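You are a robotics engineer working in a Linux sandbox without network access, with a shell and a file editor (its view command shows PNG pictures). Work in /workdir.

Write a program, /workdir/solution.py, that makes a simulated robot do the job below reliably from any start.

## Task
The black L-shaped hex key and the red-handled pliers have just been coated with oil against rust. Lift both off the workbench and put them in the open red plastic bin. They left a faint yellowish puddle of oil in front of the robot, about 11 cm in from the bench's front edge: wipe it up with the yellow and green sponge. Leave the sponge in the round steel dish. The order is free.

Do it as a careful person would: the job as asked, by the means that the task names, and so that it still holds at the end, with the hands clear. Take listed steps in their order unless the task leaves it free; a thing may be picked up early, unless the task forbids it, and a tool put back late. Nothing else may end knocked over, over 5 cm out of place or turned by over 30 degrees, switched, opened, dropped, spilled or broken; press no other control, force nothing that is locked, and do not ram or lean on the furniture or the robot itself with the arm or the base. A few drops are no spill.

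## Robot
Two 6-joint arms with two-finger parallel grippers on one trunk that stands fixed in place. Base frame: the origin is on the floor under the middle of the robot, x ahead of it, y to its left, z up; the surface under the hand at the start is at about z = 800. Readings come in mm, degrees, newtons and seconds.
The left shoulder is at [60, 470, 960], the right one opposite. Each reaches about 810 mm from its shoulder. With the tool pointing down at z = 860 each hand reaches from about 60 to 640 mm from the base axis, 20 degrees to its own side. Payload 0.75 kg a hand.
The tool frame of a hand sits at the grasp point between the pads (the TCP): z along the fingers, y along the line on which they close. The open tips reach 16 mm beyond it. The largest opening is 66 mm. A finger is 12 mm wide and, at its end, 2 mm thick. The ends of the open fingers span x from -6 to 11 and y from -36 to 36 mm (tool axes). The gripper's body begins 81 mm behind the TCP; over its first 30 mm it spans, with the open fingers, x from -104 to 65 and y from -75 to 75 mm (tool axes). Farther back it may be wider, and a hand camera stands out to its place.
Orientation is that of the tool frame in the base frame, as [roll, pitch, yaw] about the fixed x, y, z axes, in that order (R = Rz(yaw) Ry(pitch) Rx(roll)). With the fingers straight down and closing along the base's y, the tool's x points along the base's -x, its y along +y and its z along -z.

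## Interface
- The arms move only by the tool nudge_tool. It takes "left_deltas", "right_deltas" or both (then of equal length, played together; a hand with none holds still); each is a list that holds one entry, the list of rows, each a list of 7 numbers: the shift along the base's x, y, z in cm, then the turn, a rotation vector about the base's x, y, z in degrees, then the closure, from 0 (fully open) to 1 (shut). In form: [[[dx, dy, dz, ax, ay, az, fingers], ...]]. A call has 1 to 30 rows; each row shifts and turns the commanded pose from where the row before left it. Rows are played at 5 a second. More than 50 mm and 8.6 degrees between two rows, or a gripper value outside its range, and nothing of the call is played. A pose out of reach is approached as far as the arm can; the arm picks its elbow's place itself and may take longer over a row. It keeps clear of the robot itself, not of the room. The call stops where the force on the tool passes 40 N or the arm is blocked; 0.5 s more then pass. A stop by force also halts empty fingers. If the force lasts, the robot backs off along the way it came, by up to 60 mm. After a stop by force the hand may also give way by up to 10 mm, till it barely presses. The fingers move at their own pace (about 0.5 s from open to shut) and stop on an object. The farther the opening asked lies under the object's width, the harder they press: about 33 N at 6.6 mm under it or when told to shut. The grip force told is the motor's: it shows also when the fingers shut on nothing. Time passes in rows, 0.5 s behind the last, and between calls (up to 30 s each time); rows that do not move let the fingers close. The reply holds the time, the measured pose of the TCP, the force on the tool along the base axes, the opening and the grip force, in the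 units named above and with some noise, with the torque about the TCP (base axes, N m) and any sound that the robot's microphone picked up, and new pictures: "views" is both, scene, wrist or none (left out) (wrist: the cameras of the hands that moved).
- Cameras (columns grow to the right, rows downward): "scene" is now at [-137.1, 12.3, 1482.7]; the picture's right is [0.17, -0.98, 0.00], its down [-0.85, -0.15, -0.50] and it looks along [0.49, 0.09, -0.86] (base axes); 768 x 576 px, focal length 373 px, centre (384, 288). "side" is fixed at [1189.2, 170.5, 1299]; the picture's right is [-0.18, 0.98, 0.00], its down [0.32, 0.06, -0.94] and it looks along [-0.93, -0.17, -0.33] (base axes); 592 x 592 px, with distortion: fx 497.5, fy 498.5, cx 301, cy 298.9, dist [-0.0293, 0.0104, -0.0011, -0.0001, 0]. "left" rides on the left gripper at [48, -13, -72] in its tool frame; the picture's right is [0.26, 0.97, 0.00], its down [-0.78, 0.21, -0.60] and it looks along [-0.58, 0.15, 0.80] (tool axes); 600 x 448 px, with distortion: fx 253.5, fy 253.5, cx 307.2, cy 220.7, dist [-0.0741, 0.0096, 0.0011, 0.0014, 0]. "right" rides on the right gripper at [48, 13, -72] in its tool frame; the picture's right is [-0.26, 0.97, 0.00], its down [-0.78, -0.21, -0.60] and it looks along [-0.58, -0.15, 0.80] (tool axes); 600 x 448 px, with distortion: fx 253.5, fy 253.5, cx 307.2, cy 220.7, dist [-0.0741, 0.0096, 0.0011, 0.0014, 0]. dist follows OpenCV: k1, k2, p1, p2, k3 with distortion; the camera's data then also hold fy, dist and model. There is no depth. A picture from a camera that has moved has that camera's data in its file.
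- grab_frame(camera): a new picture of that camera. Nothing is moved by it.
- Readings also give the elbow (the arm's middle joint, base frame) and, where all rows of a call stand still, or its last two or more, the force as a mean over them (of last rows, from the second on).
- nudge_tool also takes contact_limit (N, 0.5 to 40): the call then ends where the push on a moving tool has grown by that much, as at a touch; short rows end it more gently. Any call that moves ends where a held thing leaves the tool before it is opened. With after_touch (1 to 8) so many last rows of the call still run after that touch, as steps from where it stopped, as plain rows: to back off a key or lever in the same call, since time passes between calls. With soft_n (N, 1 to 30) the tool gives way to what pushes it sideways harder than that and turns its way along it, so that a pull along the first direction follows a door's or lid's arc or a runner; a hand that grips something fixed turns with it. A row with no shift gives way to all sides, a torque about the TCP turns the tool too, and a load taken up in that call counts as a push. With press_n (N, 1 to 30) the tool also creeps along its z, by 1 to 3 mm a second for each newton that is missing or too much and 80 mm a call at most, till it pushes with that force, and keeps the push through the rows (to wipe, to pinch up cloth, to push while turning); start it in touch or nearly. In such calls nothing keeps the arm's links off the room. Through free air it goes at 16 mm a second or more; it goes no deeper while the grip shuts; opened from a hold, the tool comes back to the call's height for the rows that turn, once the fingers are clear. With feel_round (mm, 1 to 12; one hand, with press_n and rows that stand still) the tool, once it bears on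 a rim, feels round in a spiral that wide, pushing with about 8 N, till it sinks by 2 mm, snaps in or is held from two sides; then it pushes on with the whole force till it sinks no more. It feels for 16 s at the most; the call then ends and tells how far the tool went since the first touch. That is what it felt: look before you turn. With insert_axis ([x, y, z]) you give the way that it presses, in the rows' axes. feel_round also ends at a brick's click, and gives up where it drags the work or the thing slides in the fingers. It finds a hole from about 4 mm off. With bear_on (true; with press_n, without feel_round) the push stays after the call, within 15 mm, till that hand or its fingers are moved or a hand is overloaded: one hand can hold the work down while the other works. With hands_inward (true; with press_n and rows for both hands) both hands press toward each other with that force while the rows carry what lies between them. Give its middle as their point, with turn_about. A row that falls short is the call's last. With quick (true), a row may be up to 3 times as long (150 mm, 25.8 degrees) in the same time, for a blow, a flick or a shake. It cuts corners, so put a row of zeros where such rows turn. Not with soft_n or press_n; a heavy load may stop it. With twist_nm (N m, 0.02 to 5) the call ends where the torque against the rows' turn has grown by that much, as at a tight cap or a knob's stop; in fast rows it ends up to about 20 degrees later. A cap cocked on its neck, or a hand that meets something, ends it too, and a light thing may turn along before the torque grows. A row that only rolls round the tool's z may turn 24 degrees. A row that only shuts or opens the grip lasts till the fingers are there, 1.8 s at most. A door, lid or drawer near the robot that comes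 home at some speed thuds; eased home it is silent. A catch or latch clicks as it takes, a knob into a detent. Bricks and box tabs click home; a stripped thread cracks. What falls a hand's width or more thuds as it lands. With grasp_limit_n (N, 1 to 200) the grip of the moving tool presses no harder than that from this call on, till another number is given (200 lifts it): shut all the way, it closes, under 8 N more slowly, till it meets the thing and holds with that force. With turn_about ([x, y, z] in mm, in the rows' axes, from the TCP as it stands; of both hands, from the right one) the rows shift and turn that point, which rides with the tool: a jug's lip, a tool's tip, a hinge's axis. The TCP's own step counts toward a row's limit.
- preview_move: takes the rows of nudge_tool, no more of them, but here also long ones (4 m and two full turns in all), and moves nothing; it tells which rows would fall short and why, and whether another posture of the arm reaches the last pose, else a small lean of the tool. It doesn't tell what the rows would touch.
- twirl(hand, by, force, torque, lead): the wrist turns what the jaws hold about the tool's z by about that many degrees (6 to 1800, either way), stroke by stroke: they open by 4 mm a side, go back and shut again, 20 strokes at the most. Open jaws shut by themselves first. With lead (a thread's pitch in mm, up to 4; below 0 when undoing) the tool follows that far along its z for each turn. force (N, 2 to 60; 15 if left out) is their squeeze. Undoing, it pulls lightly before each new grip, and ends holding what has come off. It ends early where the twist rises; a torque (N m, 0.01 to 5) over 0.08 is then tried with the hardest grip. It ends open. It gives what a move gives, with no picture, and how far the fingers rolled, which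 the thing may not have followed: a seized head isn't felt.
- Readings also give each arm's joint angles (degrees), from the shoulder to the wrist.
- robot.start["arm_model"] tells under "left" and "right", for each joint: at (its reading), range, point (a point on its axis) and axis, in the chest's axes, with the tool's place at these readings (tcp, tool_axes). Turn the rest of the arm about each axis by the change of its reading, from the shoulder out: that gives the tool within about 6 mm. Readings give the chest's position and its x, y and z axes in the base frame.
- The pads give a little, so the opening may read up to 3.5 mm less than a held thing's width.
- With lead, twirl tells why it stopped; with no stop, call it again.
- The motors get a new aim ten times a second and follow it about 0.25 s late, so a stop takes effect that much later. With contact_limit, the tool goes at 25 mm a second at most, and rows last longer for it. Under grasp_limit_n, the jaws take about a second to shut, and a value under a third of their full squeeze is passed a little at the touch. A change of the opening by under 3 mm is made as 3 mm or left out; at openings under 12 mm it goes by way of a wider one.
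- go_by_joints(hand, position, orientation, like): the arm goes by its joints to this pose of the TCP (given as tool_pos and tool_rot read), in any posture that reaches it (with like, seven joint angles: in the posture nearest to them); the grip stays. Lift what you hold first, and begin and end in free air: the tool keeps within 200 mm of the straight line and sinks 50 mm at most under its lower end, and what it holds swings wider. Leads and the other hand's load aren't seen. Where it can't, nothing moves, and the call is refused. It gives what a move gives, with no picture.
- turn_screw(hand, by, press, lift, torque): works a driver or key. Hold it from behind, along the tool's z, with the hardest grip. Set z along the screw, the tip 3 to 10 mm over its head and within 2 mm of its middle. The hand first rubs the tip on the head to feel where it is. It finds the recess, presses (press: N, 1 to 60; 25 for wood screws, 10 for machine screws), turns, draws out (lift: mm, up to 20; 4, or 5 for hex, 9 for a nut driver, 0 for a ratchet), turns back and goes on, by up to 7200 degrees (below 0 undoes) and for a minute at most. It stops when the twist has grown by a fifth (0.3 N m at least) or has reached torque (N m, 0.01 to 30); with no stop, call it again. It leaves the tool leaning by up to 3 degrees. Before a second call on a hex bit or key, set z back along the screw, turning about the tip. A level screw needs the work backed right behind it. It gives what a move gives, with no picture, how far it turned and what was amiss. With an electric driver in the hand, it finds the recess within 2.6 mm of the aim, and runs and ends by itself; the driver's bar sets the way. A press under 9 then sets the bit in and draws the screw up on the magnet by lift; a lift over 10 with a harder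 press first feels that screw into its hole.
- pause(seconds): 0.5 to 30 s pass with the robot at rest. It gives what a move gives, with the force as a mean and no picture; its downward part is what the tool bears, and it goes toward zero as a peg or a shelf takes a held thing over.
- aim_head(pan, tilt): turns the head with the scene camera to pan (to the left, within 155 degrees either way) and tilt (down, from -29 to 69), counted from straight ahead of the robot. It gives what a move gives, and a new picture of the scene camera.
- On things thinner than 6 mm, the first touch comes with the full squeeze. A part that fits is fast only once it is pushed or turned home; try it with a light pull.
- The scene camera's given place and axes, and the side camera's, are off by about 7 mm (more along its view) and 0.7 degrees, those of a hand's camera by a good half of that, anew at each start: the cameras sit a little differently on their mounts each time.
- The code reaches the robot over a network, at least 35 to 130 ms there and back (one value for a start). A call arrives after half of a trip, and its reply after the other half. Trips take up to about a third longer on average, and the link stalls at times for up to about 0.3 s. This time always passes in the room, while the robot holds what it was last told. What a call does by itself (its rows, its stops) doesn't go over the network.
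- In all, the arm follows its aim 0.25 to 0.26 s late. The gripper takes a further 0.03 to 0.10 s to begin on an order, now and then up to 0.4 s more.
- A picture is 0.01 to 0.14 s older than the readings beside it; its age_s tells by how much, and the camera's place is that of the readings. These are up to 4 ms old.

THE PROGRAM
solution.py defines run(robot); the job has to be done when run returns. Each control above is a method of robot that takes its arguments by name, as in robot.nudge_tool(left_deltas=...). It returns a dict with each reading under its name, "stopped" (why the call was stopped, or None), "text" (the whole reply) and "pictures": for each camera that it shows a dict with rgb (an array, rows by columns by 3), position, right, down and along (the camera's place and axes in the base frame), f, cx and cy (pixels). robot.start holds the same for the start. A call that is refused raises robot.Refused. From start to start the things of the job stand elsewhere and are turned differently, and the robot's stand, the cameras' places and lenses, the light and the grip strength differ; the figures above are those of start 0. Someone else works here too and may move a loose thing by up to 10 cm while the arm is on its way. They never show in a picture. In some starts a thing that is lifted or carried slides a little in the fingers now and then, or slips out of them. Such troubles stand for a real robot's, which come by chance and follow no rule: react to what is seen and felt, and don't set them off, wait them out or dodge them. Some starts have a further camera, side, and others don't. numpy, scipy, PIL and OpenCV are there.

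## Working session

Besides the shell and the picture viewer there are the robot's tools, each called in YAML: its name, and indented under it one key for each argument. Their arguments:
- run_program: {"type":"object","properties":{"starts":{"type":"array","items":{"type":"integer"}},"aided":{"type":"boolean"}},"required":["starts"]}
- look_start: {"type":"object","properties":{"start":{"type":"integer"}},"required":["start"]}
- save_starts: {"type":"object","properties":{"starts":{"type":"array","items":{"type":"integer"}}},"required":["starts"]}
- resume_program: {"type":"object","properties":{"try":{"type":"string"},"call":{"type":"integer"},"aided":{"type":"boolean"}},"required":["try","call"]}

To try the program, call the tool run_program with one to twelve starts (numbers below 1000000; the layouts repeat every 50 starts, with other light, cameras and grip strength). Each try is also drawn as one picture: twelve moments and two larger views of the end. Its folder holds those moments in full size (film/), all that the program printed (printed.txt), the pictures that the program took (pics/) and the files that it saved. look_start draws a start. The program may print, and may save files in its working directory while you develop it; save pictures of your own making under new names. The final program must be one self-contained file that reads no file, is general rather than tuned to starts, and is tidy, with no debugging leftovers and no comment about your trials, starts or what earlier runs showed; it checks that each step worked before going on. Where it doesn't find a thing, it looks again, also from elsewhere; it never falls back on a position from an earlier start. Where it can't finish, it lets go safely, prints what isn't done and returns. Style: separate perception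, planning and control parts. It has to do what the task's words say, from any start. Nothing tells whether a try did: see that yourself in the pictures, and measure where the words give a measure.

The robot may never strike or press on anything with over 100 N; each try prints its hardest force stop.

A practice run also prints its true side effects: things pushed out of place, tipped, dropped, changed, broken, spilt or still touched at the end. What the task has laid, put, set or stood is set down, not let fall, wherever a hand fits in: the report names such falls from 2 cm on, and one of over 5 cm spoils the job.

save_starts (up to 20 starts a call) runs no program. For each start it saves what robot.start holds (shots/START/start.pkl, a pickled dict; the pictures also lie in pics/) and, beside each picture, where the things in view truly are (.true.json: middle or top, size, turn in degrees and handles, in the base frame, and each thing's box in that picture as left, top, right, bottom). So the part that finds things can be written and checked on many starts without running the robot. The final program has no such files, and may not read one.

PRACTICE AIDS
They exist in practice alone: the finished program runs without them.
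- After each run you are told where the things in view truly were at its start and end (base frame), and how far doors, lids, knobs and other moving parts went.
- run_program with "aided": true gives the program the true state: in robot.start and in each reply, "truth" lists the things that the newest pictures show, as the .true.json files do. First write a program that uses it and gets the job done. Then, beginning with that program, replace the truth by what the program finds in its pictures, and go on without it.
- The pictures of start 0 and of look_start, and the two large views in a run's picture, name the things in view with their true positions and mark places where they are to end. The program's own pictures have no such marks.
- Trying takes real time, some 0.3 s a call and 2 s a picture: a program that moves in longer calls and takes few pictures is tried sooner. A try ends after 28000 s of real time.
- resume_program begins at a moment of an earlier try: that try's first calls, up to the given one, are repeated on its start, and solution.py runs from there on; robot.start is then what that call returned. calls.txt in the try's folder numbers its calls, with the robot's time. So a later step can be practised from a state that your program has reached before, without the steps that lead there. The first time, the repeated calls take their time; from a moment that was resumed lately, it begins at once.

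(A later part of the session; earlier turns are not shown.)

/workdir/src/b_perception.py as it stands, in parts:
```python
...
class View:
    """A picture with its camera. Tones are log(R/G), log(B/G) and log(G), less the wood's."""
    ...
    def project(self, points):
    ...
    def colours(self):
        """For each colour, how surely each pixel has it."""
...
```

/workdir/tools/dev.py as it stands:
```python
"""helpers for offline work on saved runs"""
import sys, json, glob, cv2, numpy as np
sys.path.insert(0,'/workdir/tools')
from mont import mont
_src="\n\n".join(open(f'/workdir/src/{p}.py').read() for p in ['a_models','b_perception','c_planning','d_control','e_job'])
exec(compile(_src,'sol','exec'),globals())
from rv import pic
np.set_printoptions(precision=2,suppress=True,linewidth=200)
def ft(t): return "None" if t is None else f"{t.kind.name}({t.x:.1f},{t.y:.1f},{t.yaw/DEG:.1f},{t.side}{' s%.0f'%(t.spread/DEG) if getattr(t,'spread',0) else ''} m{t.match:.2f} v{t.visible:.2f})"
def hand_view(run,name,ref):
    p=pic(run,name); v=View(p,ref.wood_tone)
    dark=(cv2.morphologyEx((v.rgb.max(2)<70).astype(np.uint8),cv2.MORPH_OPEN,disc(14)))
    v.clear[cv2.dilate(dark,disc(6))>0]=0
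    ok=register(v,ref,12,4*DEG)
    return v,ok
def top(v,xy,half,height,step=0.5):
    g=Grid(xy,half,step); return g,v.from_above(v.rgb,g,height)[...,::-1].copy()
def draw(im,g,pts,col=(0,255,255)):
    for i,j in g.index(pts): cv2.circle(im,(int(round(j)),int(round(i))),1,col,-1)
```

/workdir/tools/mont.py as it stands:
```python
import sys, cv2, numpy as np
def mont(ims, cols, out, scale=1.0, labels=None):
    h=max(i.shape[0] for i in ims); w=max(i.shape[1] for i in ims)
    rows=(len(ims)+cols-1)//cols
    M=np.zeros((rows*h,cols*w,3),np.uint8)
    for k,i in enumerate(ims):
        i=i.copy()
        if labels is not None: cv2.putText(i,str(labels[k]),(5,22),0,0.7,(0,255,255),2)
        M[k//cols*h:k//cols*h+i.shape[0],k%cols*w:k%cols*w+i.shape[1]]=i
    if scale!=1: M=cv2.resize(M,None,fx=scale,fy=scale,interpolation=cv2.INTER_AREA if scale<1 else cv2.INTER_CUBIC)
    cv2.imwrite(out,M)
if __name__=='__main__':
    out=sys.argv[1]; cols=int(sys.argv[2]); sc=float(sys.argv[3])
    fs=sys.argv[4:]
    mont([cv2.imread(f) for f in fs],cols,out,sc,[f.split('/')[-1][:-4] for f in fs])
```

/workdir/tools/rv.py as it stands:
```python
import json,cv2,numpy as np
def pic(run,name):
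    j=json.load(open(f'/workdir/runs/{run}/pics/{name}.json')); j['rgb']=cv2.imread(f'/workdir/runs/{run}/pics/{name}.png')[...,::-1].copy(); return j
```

View /workdir/view/m.png

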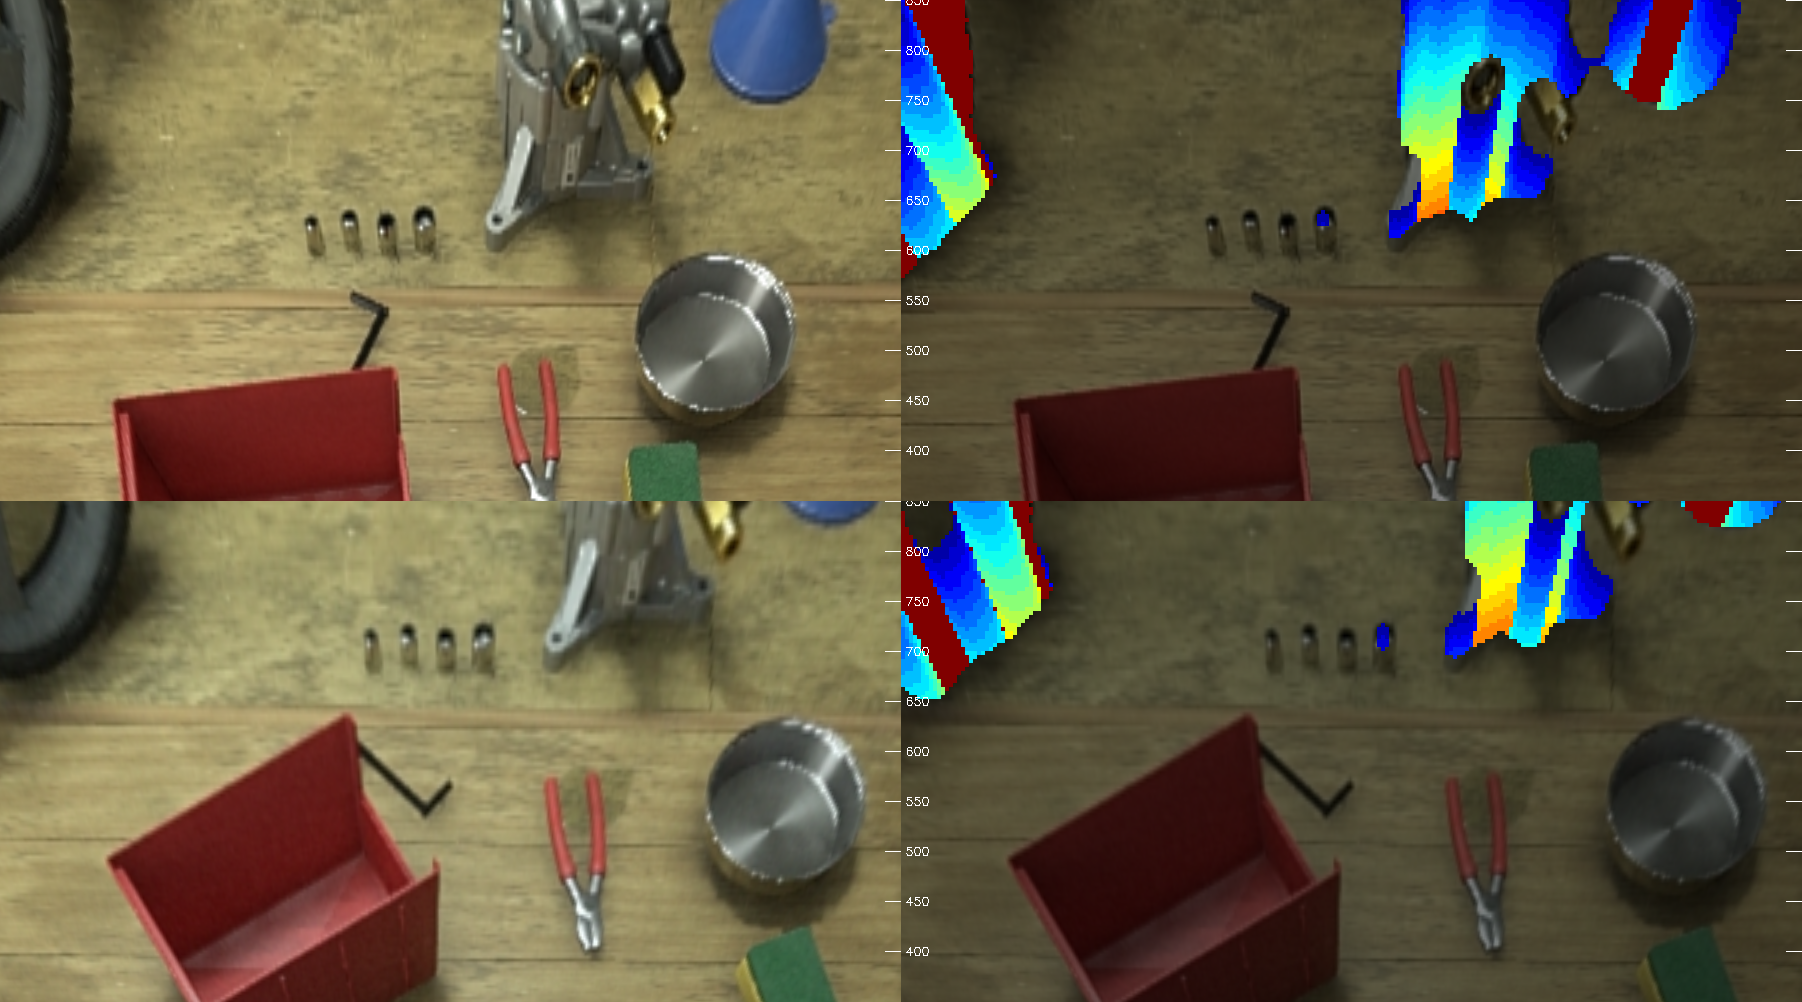

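```bash
cd /workdir; cat > tools/t_mask.py <<'E'
import sys; sys.path.insert(0,'tools')
from dev import *
import glob
ims=[]
for run in sys.argv[1:]:
    names=sorted(glob.glob(f'runs/{run}/pics/*_scene.png'))
    v=View(pic(run,names[3].split('/')[-1][:-4]))
    c=v.project(np.array([620.,-60,830])).astype(int)
    sl=np.s_[c[1]-90:c[1]+70,c[0]-130:c[0]+150]
    m=np.dstack([1-v.colours['wood'],v.colours['yellow'],(v.tones[...,2]>0.3)])*255
    ims.append(cv2.resize(np.hstack([v.rgb[sl][...,::-1],m[sl].astype(np.uint8)]),None,fx=1.7,fy=1.7,interpolation=cv2.INTER_NEAREST))
cv2.imwrite('view/m.png',np.vstack([np.hstack(ims[i:i+2]) for i in range(0,len(ims),2)]))
E
python3 tools/t_mask.py 018_start{2,3,10,12,24,25} 009_start1 009_start4 006_start11 005_start0
```

```text
(no output)
```

View /workdir/view/m.png

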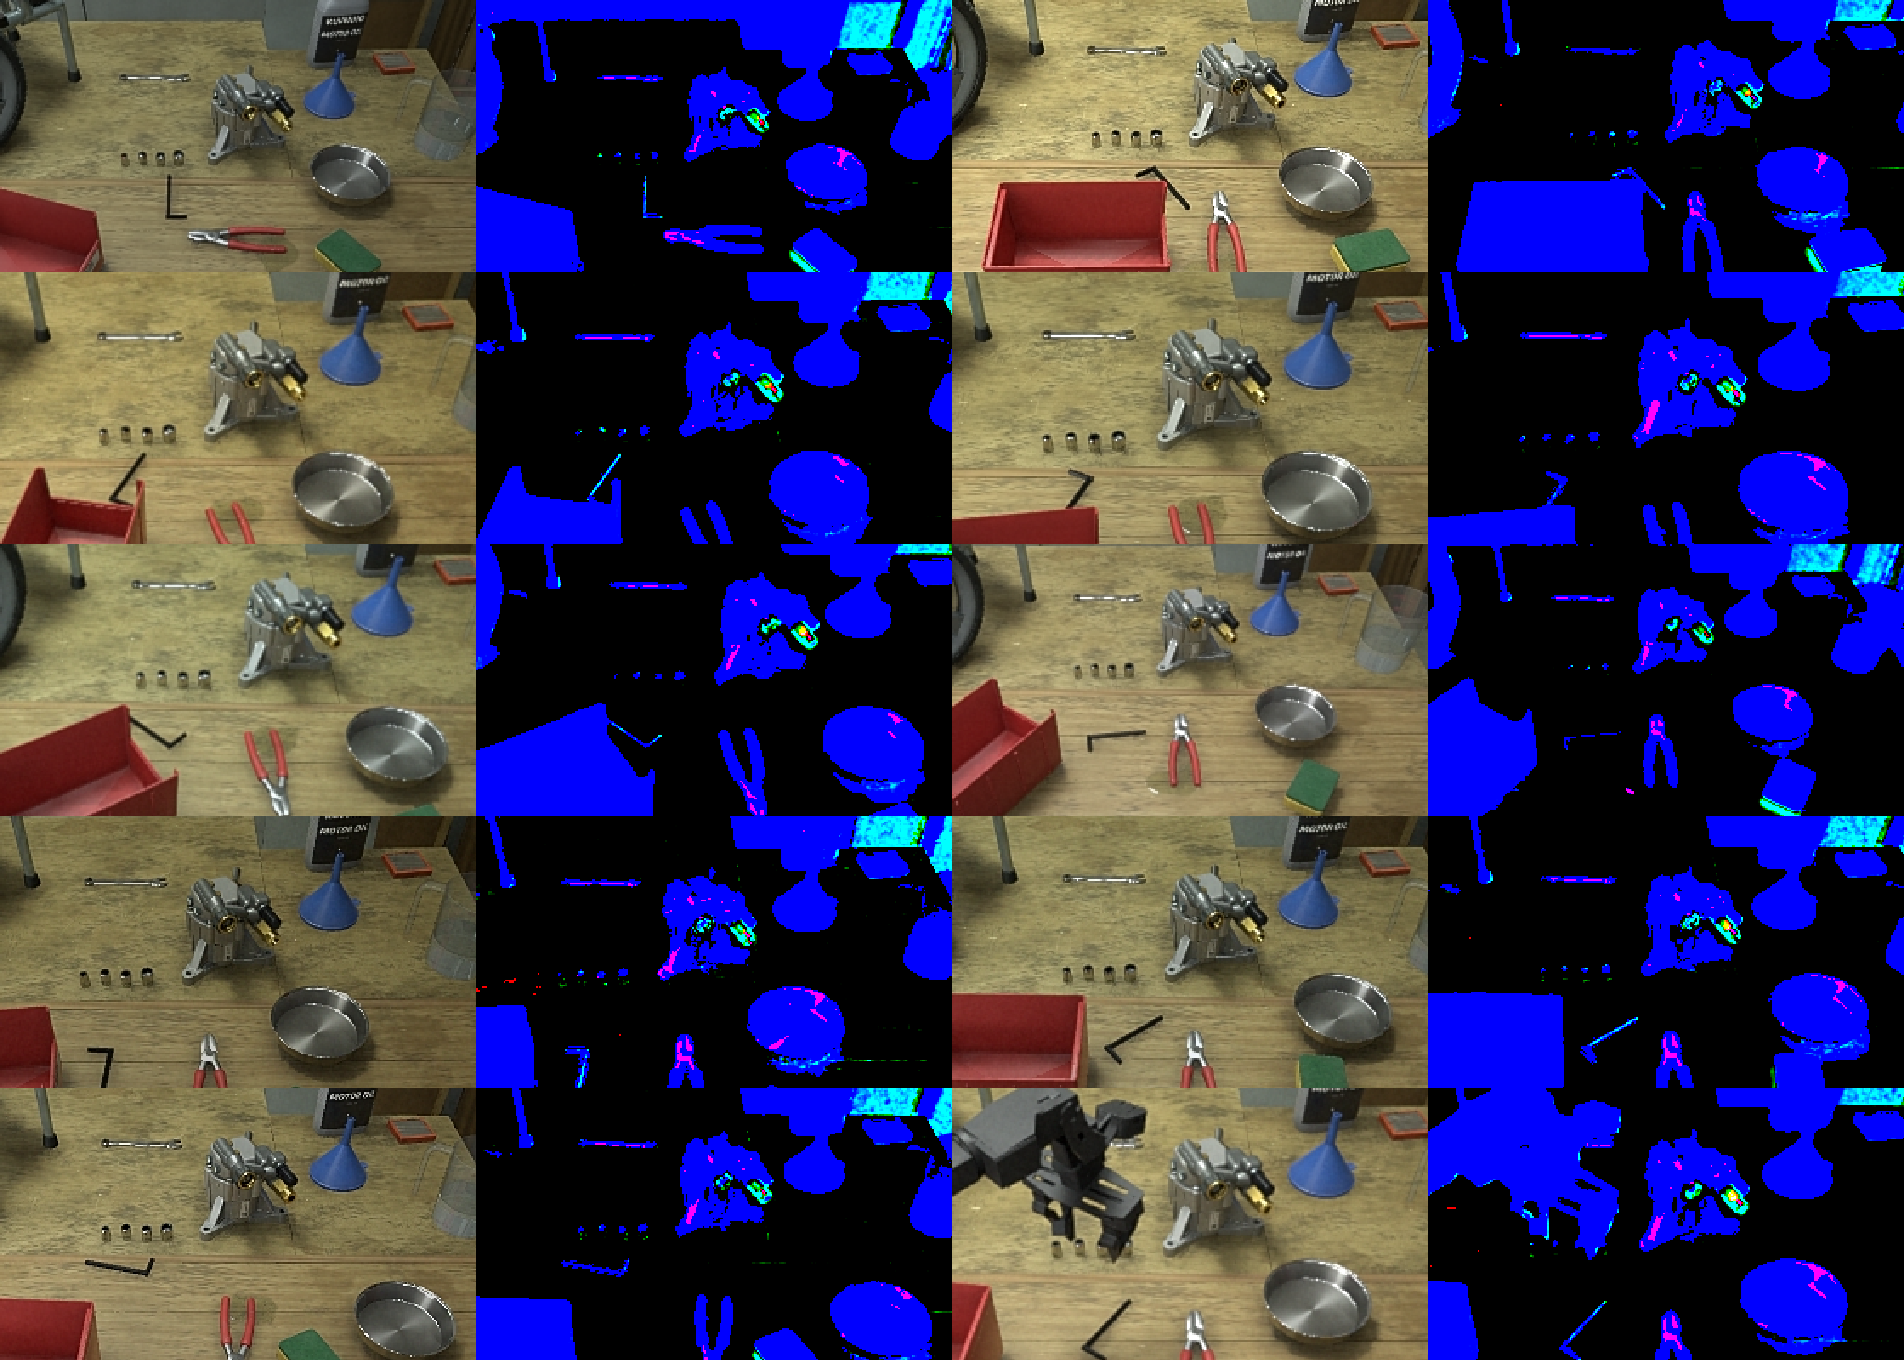

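```bash
cd /workdir && ls && wc -l src/*.py && cat build.sh && cat src/a_models.py
```

```text
build.sh
pics
runs
shots
solution.py
src
src_v006
src_v009
src_v010
start0
tools
view
  370 src/a_models.py
  439 src/b_perception.py
  267 src/c_planning.py
  192 src/d_control.py
  377 src/e_job.py
   74 src/z_dev.py
   22 src/z_entry.py
   20 src/z_grip.py
   28 src/z_sponge.py
 1789 total
#!/bin/bash
# build.sh [extra files]: concatenates the parts into solution.py
cd /workdir
python3 - "$@" <<'P'
import sys
parts=['a_models','b_perception','c_planning','d_control','e_job']
s="\n\n\n".join(open(f'src/{p}.py').read().strip('\n') for p in parts)+"\n"
for f in sys.argv[1:]: s+=open(f'src/{f}.py').read()
open('solution.py','w').write(s)
compile(s,'solution.py','exec')
P
"""Put the oiled hex key and pliers in the bin, wipe up the oil, leave the sponge in the dish.

Lengths are in mm and angles in radians. The working frame is the base frame as the head
camera sees it: every hand picture is registered to the wood grain in the head's picture,
which tells where the hand really is.

Parts: models (shapes), perception, planning, control, and the job itself.
"""
from collections import defaultdict
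from contextlib import suppress
from dataclasses import dataclass, replace
from functools import cached_property, lru_cache
from itertools import product

import cv2
import numpy as np
from scipy.ndimage import map_coordinates
from scipy.optimize import least_squares, minimize
from scipy.spatial import ConvexHull
from scipy.spatial.transform import Rotation

DEG = np.pi / 180


# ======================================================================================
# Models: the bench, the things and the hand
# ======================================================================================

BENCH = 800.0
PLATFORM_EDGE, PLATFORM_HEIGHT = 175.0, 40.0            # what the arms are mounted on
ZONE_MIDDLE, ZONE_HALF = (450.0, 0.0), (250.0, 560.0)   # where things are looked for


def spin(angle):
    c, s = np.cos(angle), np.sin(angle)
    return np.array([[c, -s], [s, c]])


def wrap(angle):
    return (angle + np.pi) % (2 * np.pi) - np.pi


def turned(rotvec):
    return Rotation.from_rotvec(rotvec).as_matrix()


def span(low, high, step):
    return np.linspace(low, high, int(np.ceil(abs(high - low) / step)) + 1)


def corners(xs, ys, zs):
    return np.array(list(product(xs, ys, zs)), float)


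def at_height(xy, height):
    return np.concatenate([xy, np.full(xy.shape[:-1] + (1,), BENCH + height)], -1)


def ramp(value, zero, one):
    return np.clip((value - zero) / (one - zero), 0, 1)


def to_strokes(points, strokes):
    """Signed distance from 2-D points to round-ended strokes (start, end, radius)."""
    distances = []
    for start, end, radius in strokes:
        way = np.subtract(end, start)
        along = np.clip((points - start) @ way / (way @ way), 0, 1)
        distances.append(np.linalg.norm(points - start - along[..., None] * way, axis=-1) - radius)
    return np.min(distances, axis=0)


def to_rectangle(points, half, rounding=0.0):
    out = np.abs(points) - np.array(half) + rounding
    return np.linalg.norm(np.maximum(out, 0), axis=-1) + np.minimum(out.max(-1), 0) - rounding


def both_sides(strokes):
    return strokes + [((a[0], -a[1]), (b[0], -b[1]), r) for a, b, r in strokes]


PLIERS_GRIPS = both_sides([((-98, 20.5), (-68, 21), 6.3), ((-68, 21), (-40, 19.5), 6.3),
                           ((-40, 19.5), (-7, 14.5), 6.8)])
PLIERS_STEEL = both_sides([((0, 13), (18, 7), 3.5), ((24, 4), (52, 4), 8), ((52, 3), (68, 0), 5)])
PLIERS_HINGE, PLIERS_SPREAD = 31.0, 25 * DEG
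KEY_ARMS = [((0, 0), (106, 0), 4.2), ((0, 0), (0, 33), 4.2)]
DISH_RADIUS, DISH_FLOOR_RADIUS = 75.0, 61.0
BIN_HALF, BIN_WALL, BIN_HEIGHT, BIN_LIP, BIN_LIP_HALF = (117.5, 74.5), 4.0, 125.0, 68.0, 62.0
BIN_FLOOR, DISH_FLOOR = 4.0, 14.0
MAX_OPENING, FULL_FORCE = 66.0, 200.0


def spread_out(points, angle):
    """Points of the pliers with the two halves turned apart about the hinge by the angle."""
    if not angle:
        return points
    x, y = points[..., 0] - PLIERS_HINGE, points[..., 1]
    bearing = np.maximum(np.arctan2(np.abs(y), np.abs(x)) + angle / 2, 0)
    ways = np.stack([np.sign(x) * np.cos(bearing), np.sign(y) * np.sin(bearing)], -1)
    return ways * np.hypot(x, y)[..., None] + (PLIERS_HINGE, 0)


def bin_faces():
    """The bin's floor and walls as quadrilaterals; its low end is at +x."""
    (a, b), top, lip, gap = np.array(BIN_HALF) - 1, BIN_HEIGHT, BIN_LIP, BIN_LIP_HALF
    c, d = a - 3, b - 2
    faces = [[(-c, -d, 0), (c, -d, 0), (c, d, 0), (-c, d, 0)],
             [(-c, -d, 0), (-c, d, 0), (-a, b, top), (-a, -b, top)],
             [(c, -d, 0), (c, d, 0), (a, b, lip), (a, -b, lip)]]
    for s in (-1, 1):
        faces += [[(-c, s * d, 0), (c, s * d, 0), (a, s * b, top), (-a, s * b, top)],
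                  [(a, s * gap, lip), (a, s * b, lip), (a, s * b, top), (a, s * gap, top)]]
    return np.array(faces, float)


@dataclass(frozen=True)
class Hold:
    """A part by which a thing may be held, in the thing's frame."""
    point: tuple
    cost: float
    openings: tuple            # of the fingers on the way in, each with its cost
    widths: tuple              # between which the fingers should come to rest
    release: float             # opening that lets it go
    rolls: tuple = ()          # degrees by which one finger may stand higher than the other, each with its cost
    direction: float = 0.0
    force: float = FULL_FORCE
    give: float = 4.0          # by which the width may change while the thing sits well
    height: float = 0.0        # of the fingertips over the thing's underside
    most_spread: float = np.inf


@dataclass(frozen=True)
class Mark:
    """The flat, coloured part by which a thing is recognised."""
    colour: str
    outline: object            # signed distance to it
    height: float
    rim: float = 6.0           # width of the band round it that must not have the colour
    hollow: float = np.inf     # deeper than this inside, it may be covered


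@dataclass(frozen=True, eq=False)
class Kind:
    """A kind of thing in one posture, in its own frame. All postures of a kind count as equal."""
    name: str
    outline: object            # signed distance to its footprint
    height: float
    radius: float
    least_match: float
    mark: Mark = None
    blocks: tuple = ()         # coloured convex parts, for what is recognised by its silhouette
    holds: tuple = ()
    symmetry: float = 2 * np.pi
    handed: bool = False
    hinged: bool = False

    def __eq__(self, other):
        return isinstance(other, Kind) and self.name == other.name

    def __hash__(self):
        return hash(self.name)

    @cached_property
    def footprint(self):
        """Points along the edge of the footprint."""
        axis = span(-self.radius, self.radius, 1.0)
        points = np.stack(np.meshgrid(axis, axis), -1).reshape(-1, 2)
        edge = points[np.abs(self.outline(points)) < 0.6]
        return edge[np.unique(np.round(edge / 7), axis=0, return_index=True)[1]]


def slab(half_length, across, upward, rounding):
    """A block with rounded upright edges, from its extents."""
    middles = corners((rounding - half_length, half_length - rounding), np.add(across, (rounding, -rounding)), upward)
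    arc = rounding * np.array([(np.cos(a), np.sin(a), 0) for a in np.arange(12) * 30 * DEG])
    points = (middles[:, None] + arc).reshape(-1, 3)
    return points[ConvexHull(points).vertices]


def sponge_posture(half_width, height, green, yellow, hold, symmetry):
    """The sponge lying one way; green and yellow are the extents of its layers across and upward."""
    rounding = half_width / 4.5
    blocks = (("green", slab(45.7, *green, rounding)), ("yellow", slab(45.7, *yellow, rounding)))
    holds = tuple(replace(hold, point=(x, 0), cost=abs(x) / 12) for x in (0, -12, 12))
    return Kind("sponge", lambda p: to_rectangle(p, (45, half_width), 6), height, 55, 0.4,
                blocks=blocks, holds=holds, symmetry=symmetry)


KEY_HOLD = Hold((0, 22), 6, ((38, 0), (24, 1.5)), (5, 13), 22, ((8, 1), (16, 4), (24, 10)), direction=np.pi / 2)
KEY_HOLDS = (KEY_HOLD, *(replace(KEY_HOLD, point=(x, 0), cost=cost, direction=0)
                         for x, cost in ((42, 0), (28, 0.6), (58, 0.6), (75, 2.5), (90, 5))))
PLIERS_HOLDS = (Hold((-27, 0), 0, ((66, 0),), (42, 56), 61, ((4, 4),), most_spread=5 * DEG),    # where they balance
                Hold((-14, 0), 4, ((66, 0),), (38, 53), 58, ((4, 4),), most_spread=9 * DEG),
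                Hold((10, 0), 9, ((66, 0), (50, 2)), (20, 48), 54, ((4, 4),)))
FLAT_HOLD = Hold((0, 0), 0, ((66, 0),), (42, 60), 66, force=7, give=10, height=9)   # squeezed hard, it rolls over
EDGE_HOLD = Hold((0, 0), 0, ((54, 0),), (12, 34), 60, force=7, give=10, height=20)

KEY = Kind("hex key", lambda p: to_strokes(p, KEY_ARMS), 9, 112, 0.48,
           Mark("thin dark", lambda p: to_strokes(p, KEY_ARMS), 4.5), holds=KEY_HOLDS, handed=True)
PLIERS = Kind("pliers", lambda p: to_strokes(p, PLIERS_GRIPS + PLIERS_STEEL), 17, 112, 0.3,
              Mark("red", lambda p: to_strokes(p, PLIERS_GRIPS), 8), holds=PLIERS_HOLDS, hinged=True)
PLIERS_ON_RED = replace(PLIERS, mark=Mark("steel", lambda p: to_strokes(p, PLIERS_STEEL), 8))
SPONGE = sponge_posture(30, 32, ((-31, 31), (24, 32)), ((-31, 31), (0, 24)), FLAT_HOLD, np.pi)
SPONGE_POSTURES = (SPONGE,
                   sponge_posture(30, 32, ((-31, 31), (0, 8)), ((-31, 31), (8, 32)), FLAT_HOLD, np.pi),
                   sponge_posture(16, 60, ((8, 16), (0, 60)), ((-16, 8), (0, 60)), EDGE_HOLD, 2 * np.pi))
DISH = Kind("dish", lambda p: np.linalg.norm(p, axis=-1) - DISH_RADIUS, 42, 76, 0.5,
            Mark("steel", lambda p: np.linalg.norm(p, axis=-1) - DISH_RADIUS + 1, 42, rim=10, hollow=20), symmetry=0)
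BIN = Kind("bin", lambda p: to_rectangle(p, BIN_HALF), BIN_HEIGHT, 140, 0.5,
           blocks=tuple(("red", face) for face in bin_faces()), symmetry=np.pi)


@dataclass(frozen=True)
class Thing:
    """A thing where it was seen; side is -1 for the hex key lying on its other face."""
    kind: Kind
    x: float
    y: float
    yaw: float
    side: int = 1
    floor: float = 0.0       # height of what it lies on
    spread: float = 0.0      # how far the pliers are open
    match: float = 1.0       # how well its visible part fits, up to 1
    visible: float = 1.0     # share of it that was in view

    @property
    def xy(self):
        return np.array([self.x, self.y])

    def world(self, local):
        return spread_out(np.asarray(local, float) * [1, self.side], self.spread) @ spin(self.yaw).T + self.xy

    def local(self, points):
        return spread_out((np.asarray(points)[..., :2] - self.xy) @ spin(self.yaw), -self.spread) * [1, self.side]

    def distance(self, points):
        return self.kind.outline(self.local(points))

    def solids(self):
        """The thing as convex point sets."""
        if self.kind.blocks:
            return [np.c_[self.world(part[:, :2]), BENCH + self.floor + part[:, 2]] for _, part in self.kind.blocks]
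        edge = self.world(self.kind.footprint)
        return [np.vstack([at_height(edge, self.floor + height) for height in (0, self.kind.height)])]

    def heights(self, points):
        """How high the thing stands over the bench at these points; both ends of the bin count as high."""
        depth = -self.distance(points)
        if self.kind is BIN:
            return (depth > 0) * np.maximum(BIN_FLOOR, BIN_HEIGHT * ramp(depth, 2 * BIN_WALL, BIN_WALL))
        if self.kind is DISH:
            return (depth > 0) * np.maximum(DISH_FLOOR, DISH.height * ramp(depth, DISH_RADIUS - DISH_FLOOR_RADIUS, 4))
        return (depth > 0) * self.kind.height

    def shift_from(self, other):
        """The farthest that any part of the thing lies from where it does in other."""
        turn = self.kind.symmetry
        angle = abs((self.yaw - other.yaw + turn / 2) % turn - turn / 2) if turn else 0.0
        angle += abs(self.spread - other.spread) / 2
        flipped = 60.0 * (self.side != other.side or self.kind is not other.kind)
        return np.linalg.norm(self.xy - other.xy) + angle * self.kind.radius + flipped


TIP = np.array([4.0, 0.0, 16.0])   # between the fingertips, in the tool frame
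WRIST = 199.7                      # from the wrist joint to the TCP
TOOL_DOWN = np.diag([-1.0, 1.0, -1.0])
# Cross-sections of a finger: z, least x, greatest x, thickness.
FINGER = [(16, -1, 9, 2), (-10, -10, 16, 11), (-35, -19, 23, 23), (-52, -25, 30, 27), (-77, -19, 22, 27)]
# Outline of the left hand's open fingertips as its camera sees them; the right is its mirror image.
TIP_OUTLINE = np.array([[(11.5, -43.0, 0.6), (9.2, -33.3, 16), (-0.6, -33.2, 16), (-2.0, -33, -21.7)],
                        [(11.5, 44.5, -5.9), (8.4, 33.0, 16), (-0.9, 32.7, 16), (-5.1, 33, -2.5)]])


def finger_parts(opening):
    parts = []
    for s in (-1, 1):
        rings = [corners((x0, x1), (s * opening / 2, s * (opening / 2 + t)), (z,)) for z, x0, x1, t in FINGER]
        parts += [np.vstack(pair) for pair in zip(rings, rings[1:])]
    return parts


def body_parts(sign):
    """Rail, plate, motor, the two camera housings and the wrist, as convex point sets."""
    return [corners((-18, 18), (-76, 76), (-100, -77)),
            np.vstack([corners((-32, 32), (-30, 30), (-101, -97)), corners((-18, 18), (-76, 76), (-101,))]),
            corners((-64, 20), (-16, 16), (-135, -114)),
            corners((20, 65), (-27 * sign, -2 * sign), (-96, -71)),
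            np.vstack([corners((x,), (-23, 23), (z,))
                       for x, z in ((-107, -96), (-119, -122), (-75, -141), (-62, -116))]),
            corners((-34, 34), (-34, 34), (-235, -140))]


def skin(part, step=8.0):
    """Points all over the surface of a convex part."""
    points = []
    for a, b, c in part[ConvexHull(part).simplices]:
        n = int(max(np.linalg.norm(a - b), np.linalg.norm(b - c), np.linalg.norm(c - a)) / step * 2) + 1
        points += [a + (b - a) * i / n + (c - a) * j / n for i in range(n + 1) for j in range(n + 1 - i)]
    points = np.vstack([part, points])
    keep = np.unique(np.round(points / step), axis=0, return_index=True)[1]
    return np.vstack([part, points[keep]])


@lru_cache(None)
def hand_points(sign, opening):
    """Points on the side of the hand that faces the bench, measured from between the tips."""
    points = [skin(part) for part in finger_parts(opening)]
    for part in body_parts(sign):
        surface = skin(part)
        points += [part, surface[surface[:, 2] > part[:, 2].max() - 26]]
    points = np.vstack(points) - TIP
    return points[np.unique(np.round(points / 5), axis=0, return_index=True)[1]]


def orientation(pose):
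    """A pose is x, y, z of the point between the fingertips, the yaw, and the lean about x and y."""
    return turned([pose[4], pose[5], 0]) @ turned([0, 0, pose[3]]) @ TOOL_DOWN


def as_pose(tip, tool):
    lean = np.cross([0, 0, 1], -tool[:, 2]) / np.sinc(np.arccos(np.clip(-tool[2, 2], -1, 1)) / np.pi)
    upright = turned(-lean) @ tool @ TOOL_DOWN
    return np.r_[tip, np.arctan2(upright[1, 0], upright[0, 0]), lean[:2]]


def at_level(pose, z):
    return np.r_[pose[:2], z, pose[3:]]


REACH, WRIST_ROLL = 585.0, 160 * DEG   # shoulder to wrist; yaw either way from straight out


@dataclass(frozen=True)
class Arm:
    name: str
    sign: int

    @property
    def shoulder(self):
        return np.array([60.0, 470.0 * self.sign, 960.0])

    @property
    def other(self):
        return RIGHT if self is LEFT else LEFT

    @property
    def parking(self):
        return np.array([265.0, 380.0 * self.sign, BENCH + 280, -25 * DEG * self.sign, 0, 0])

    def wrist(self, tips, tool):
        """The wrist joint as seen from the shoulder."""
        return tips - tool @ (TIP + (0, 0, WRIST)) - self.shoulder

    def unwound(self, pose):
        """The pose with its yaw counted the way that the wrist can roll."""
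        x, y, _ = self.wrist(pose[:3], orientation(pose))
        outward = np.arctan2(y, x)
        return np.r_[pose[:3], outward + wrap(pose[3] - outward), pose[4:]]

    def within_reach(self, pose):
        """The pose, leaning as far as it must to be reached."""
        pose = np.array(pose)
        for _ in range(8):
            wrist = self.wrist(pose[:3], orientation(pose))
            excess = np.clip(np.linalg.norm(wrist) - REACH, 0, 25)
            pose[4:] += excess / WRIST * np.array([wrist[1], -wrist[0]]) / np.linalg.norm(wrist[:2])
        return pose


LEFT, RIGHT = Arm("left", 1), Arm("right", -1)
```

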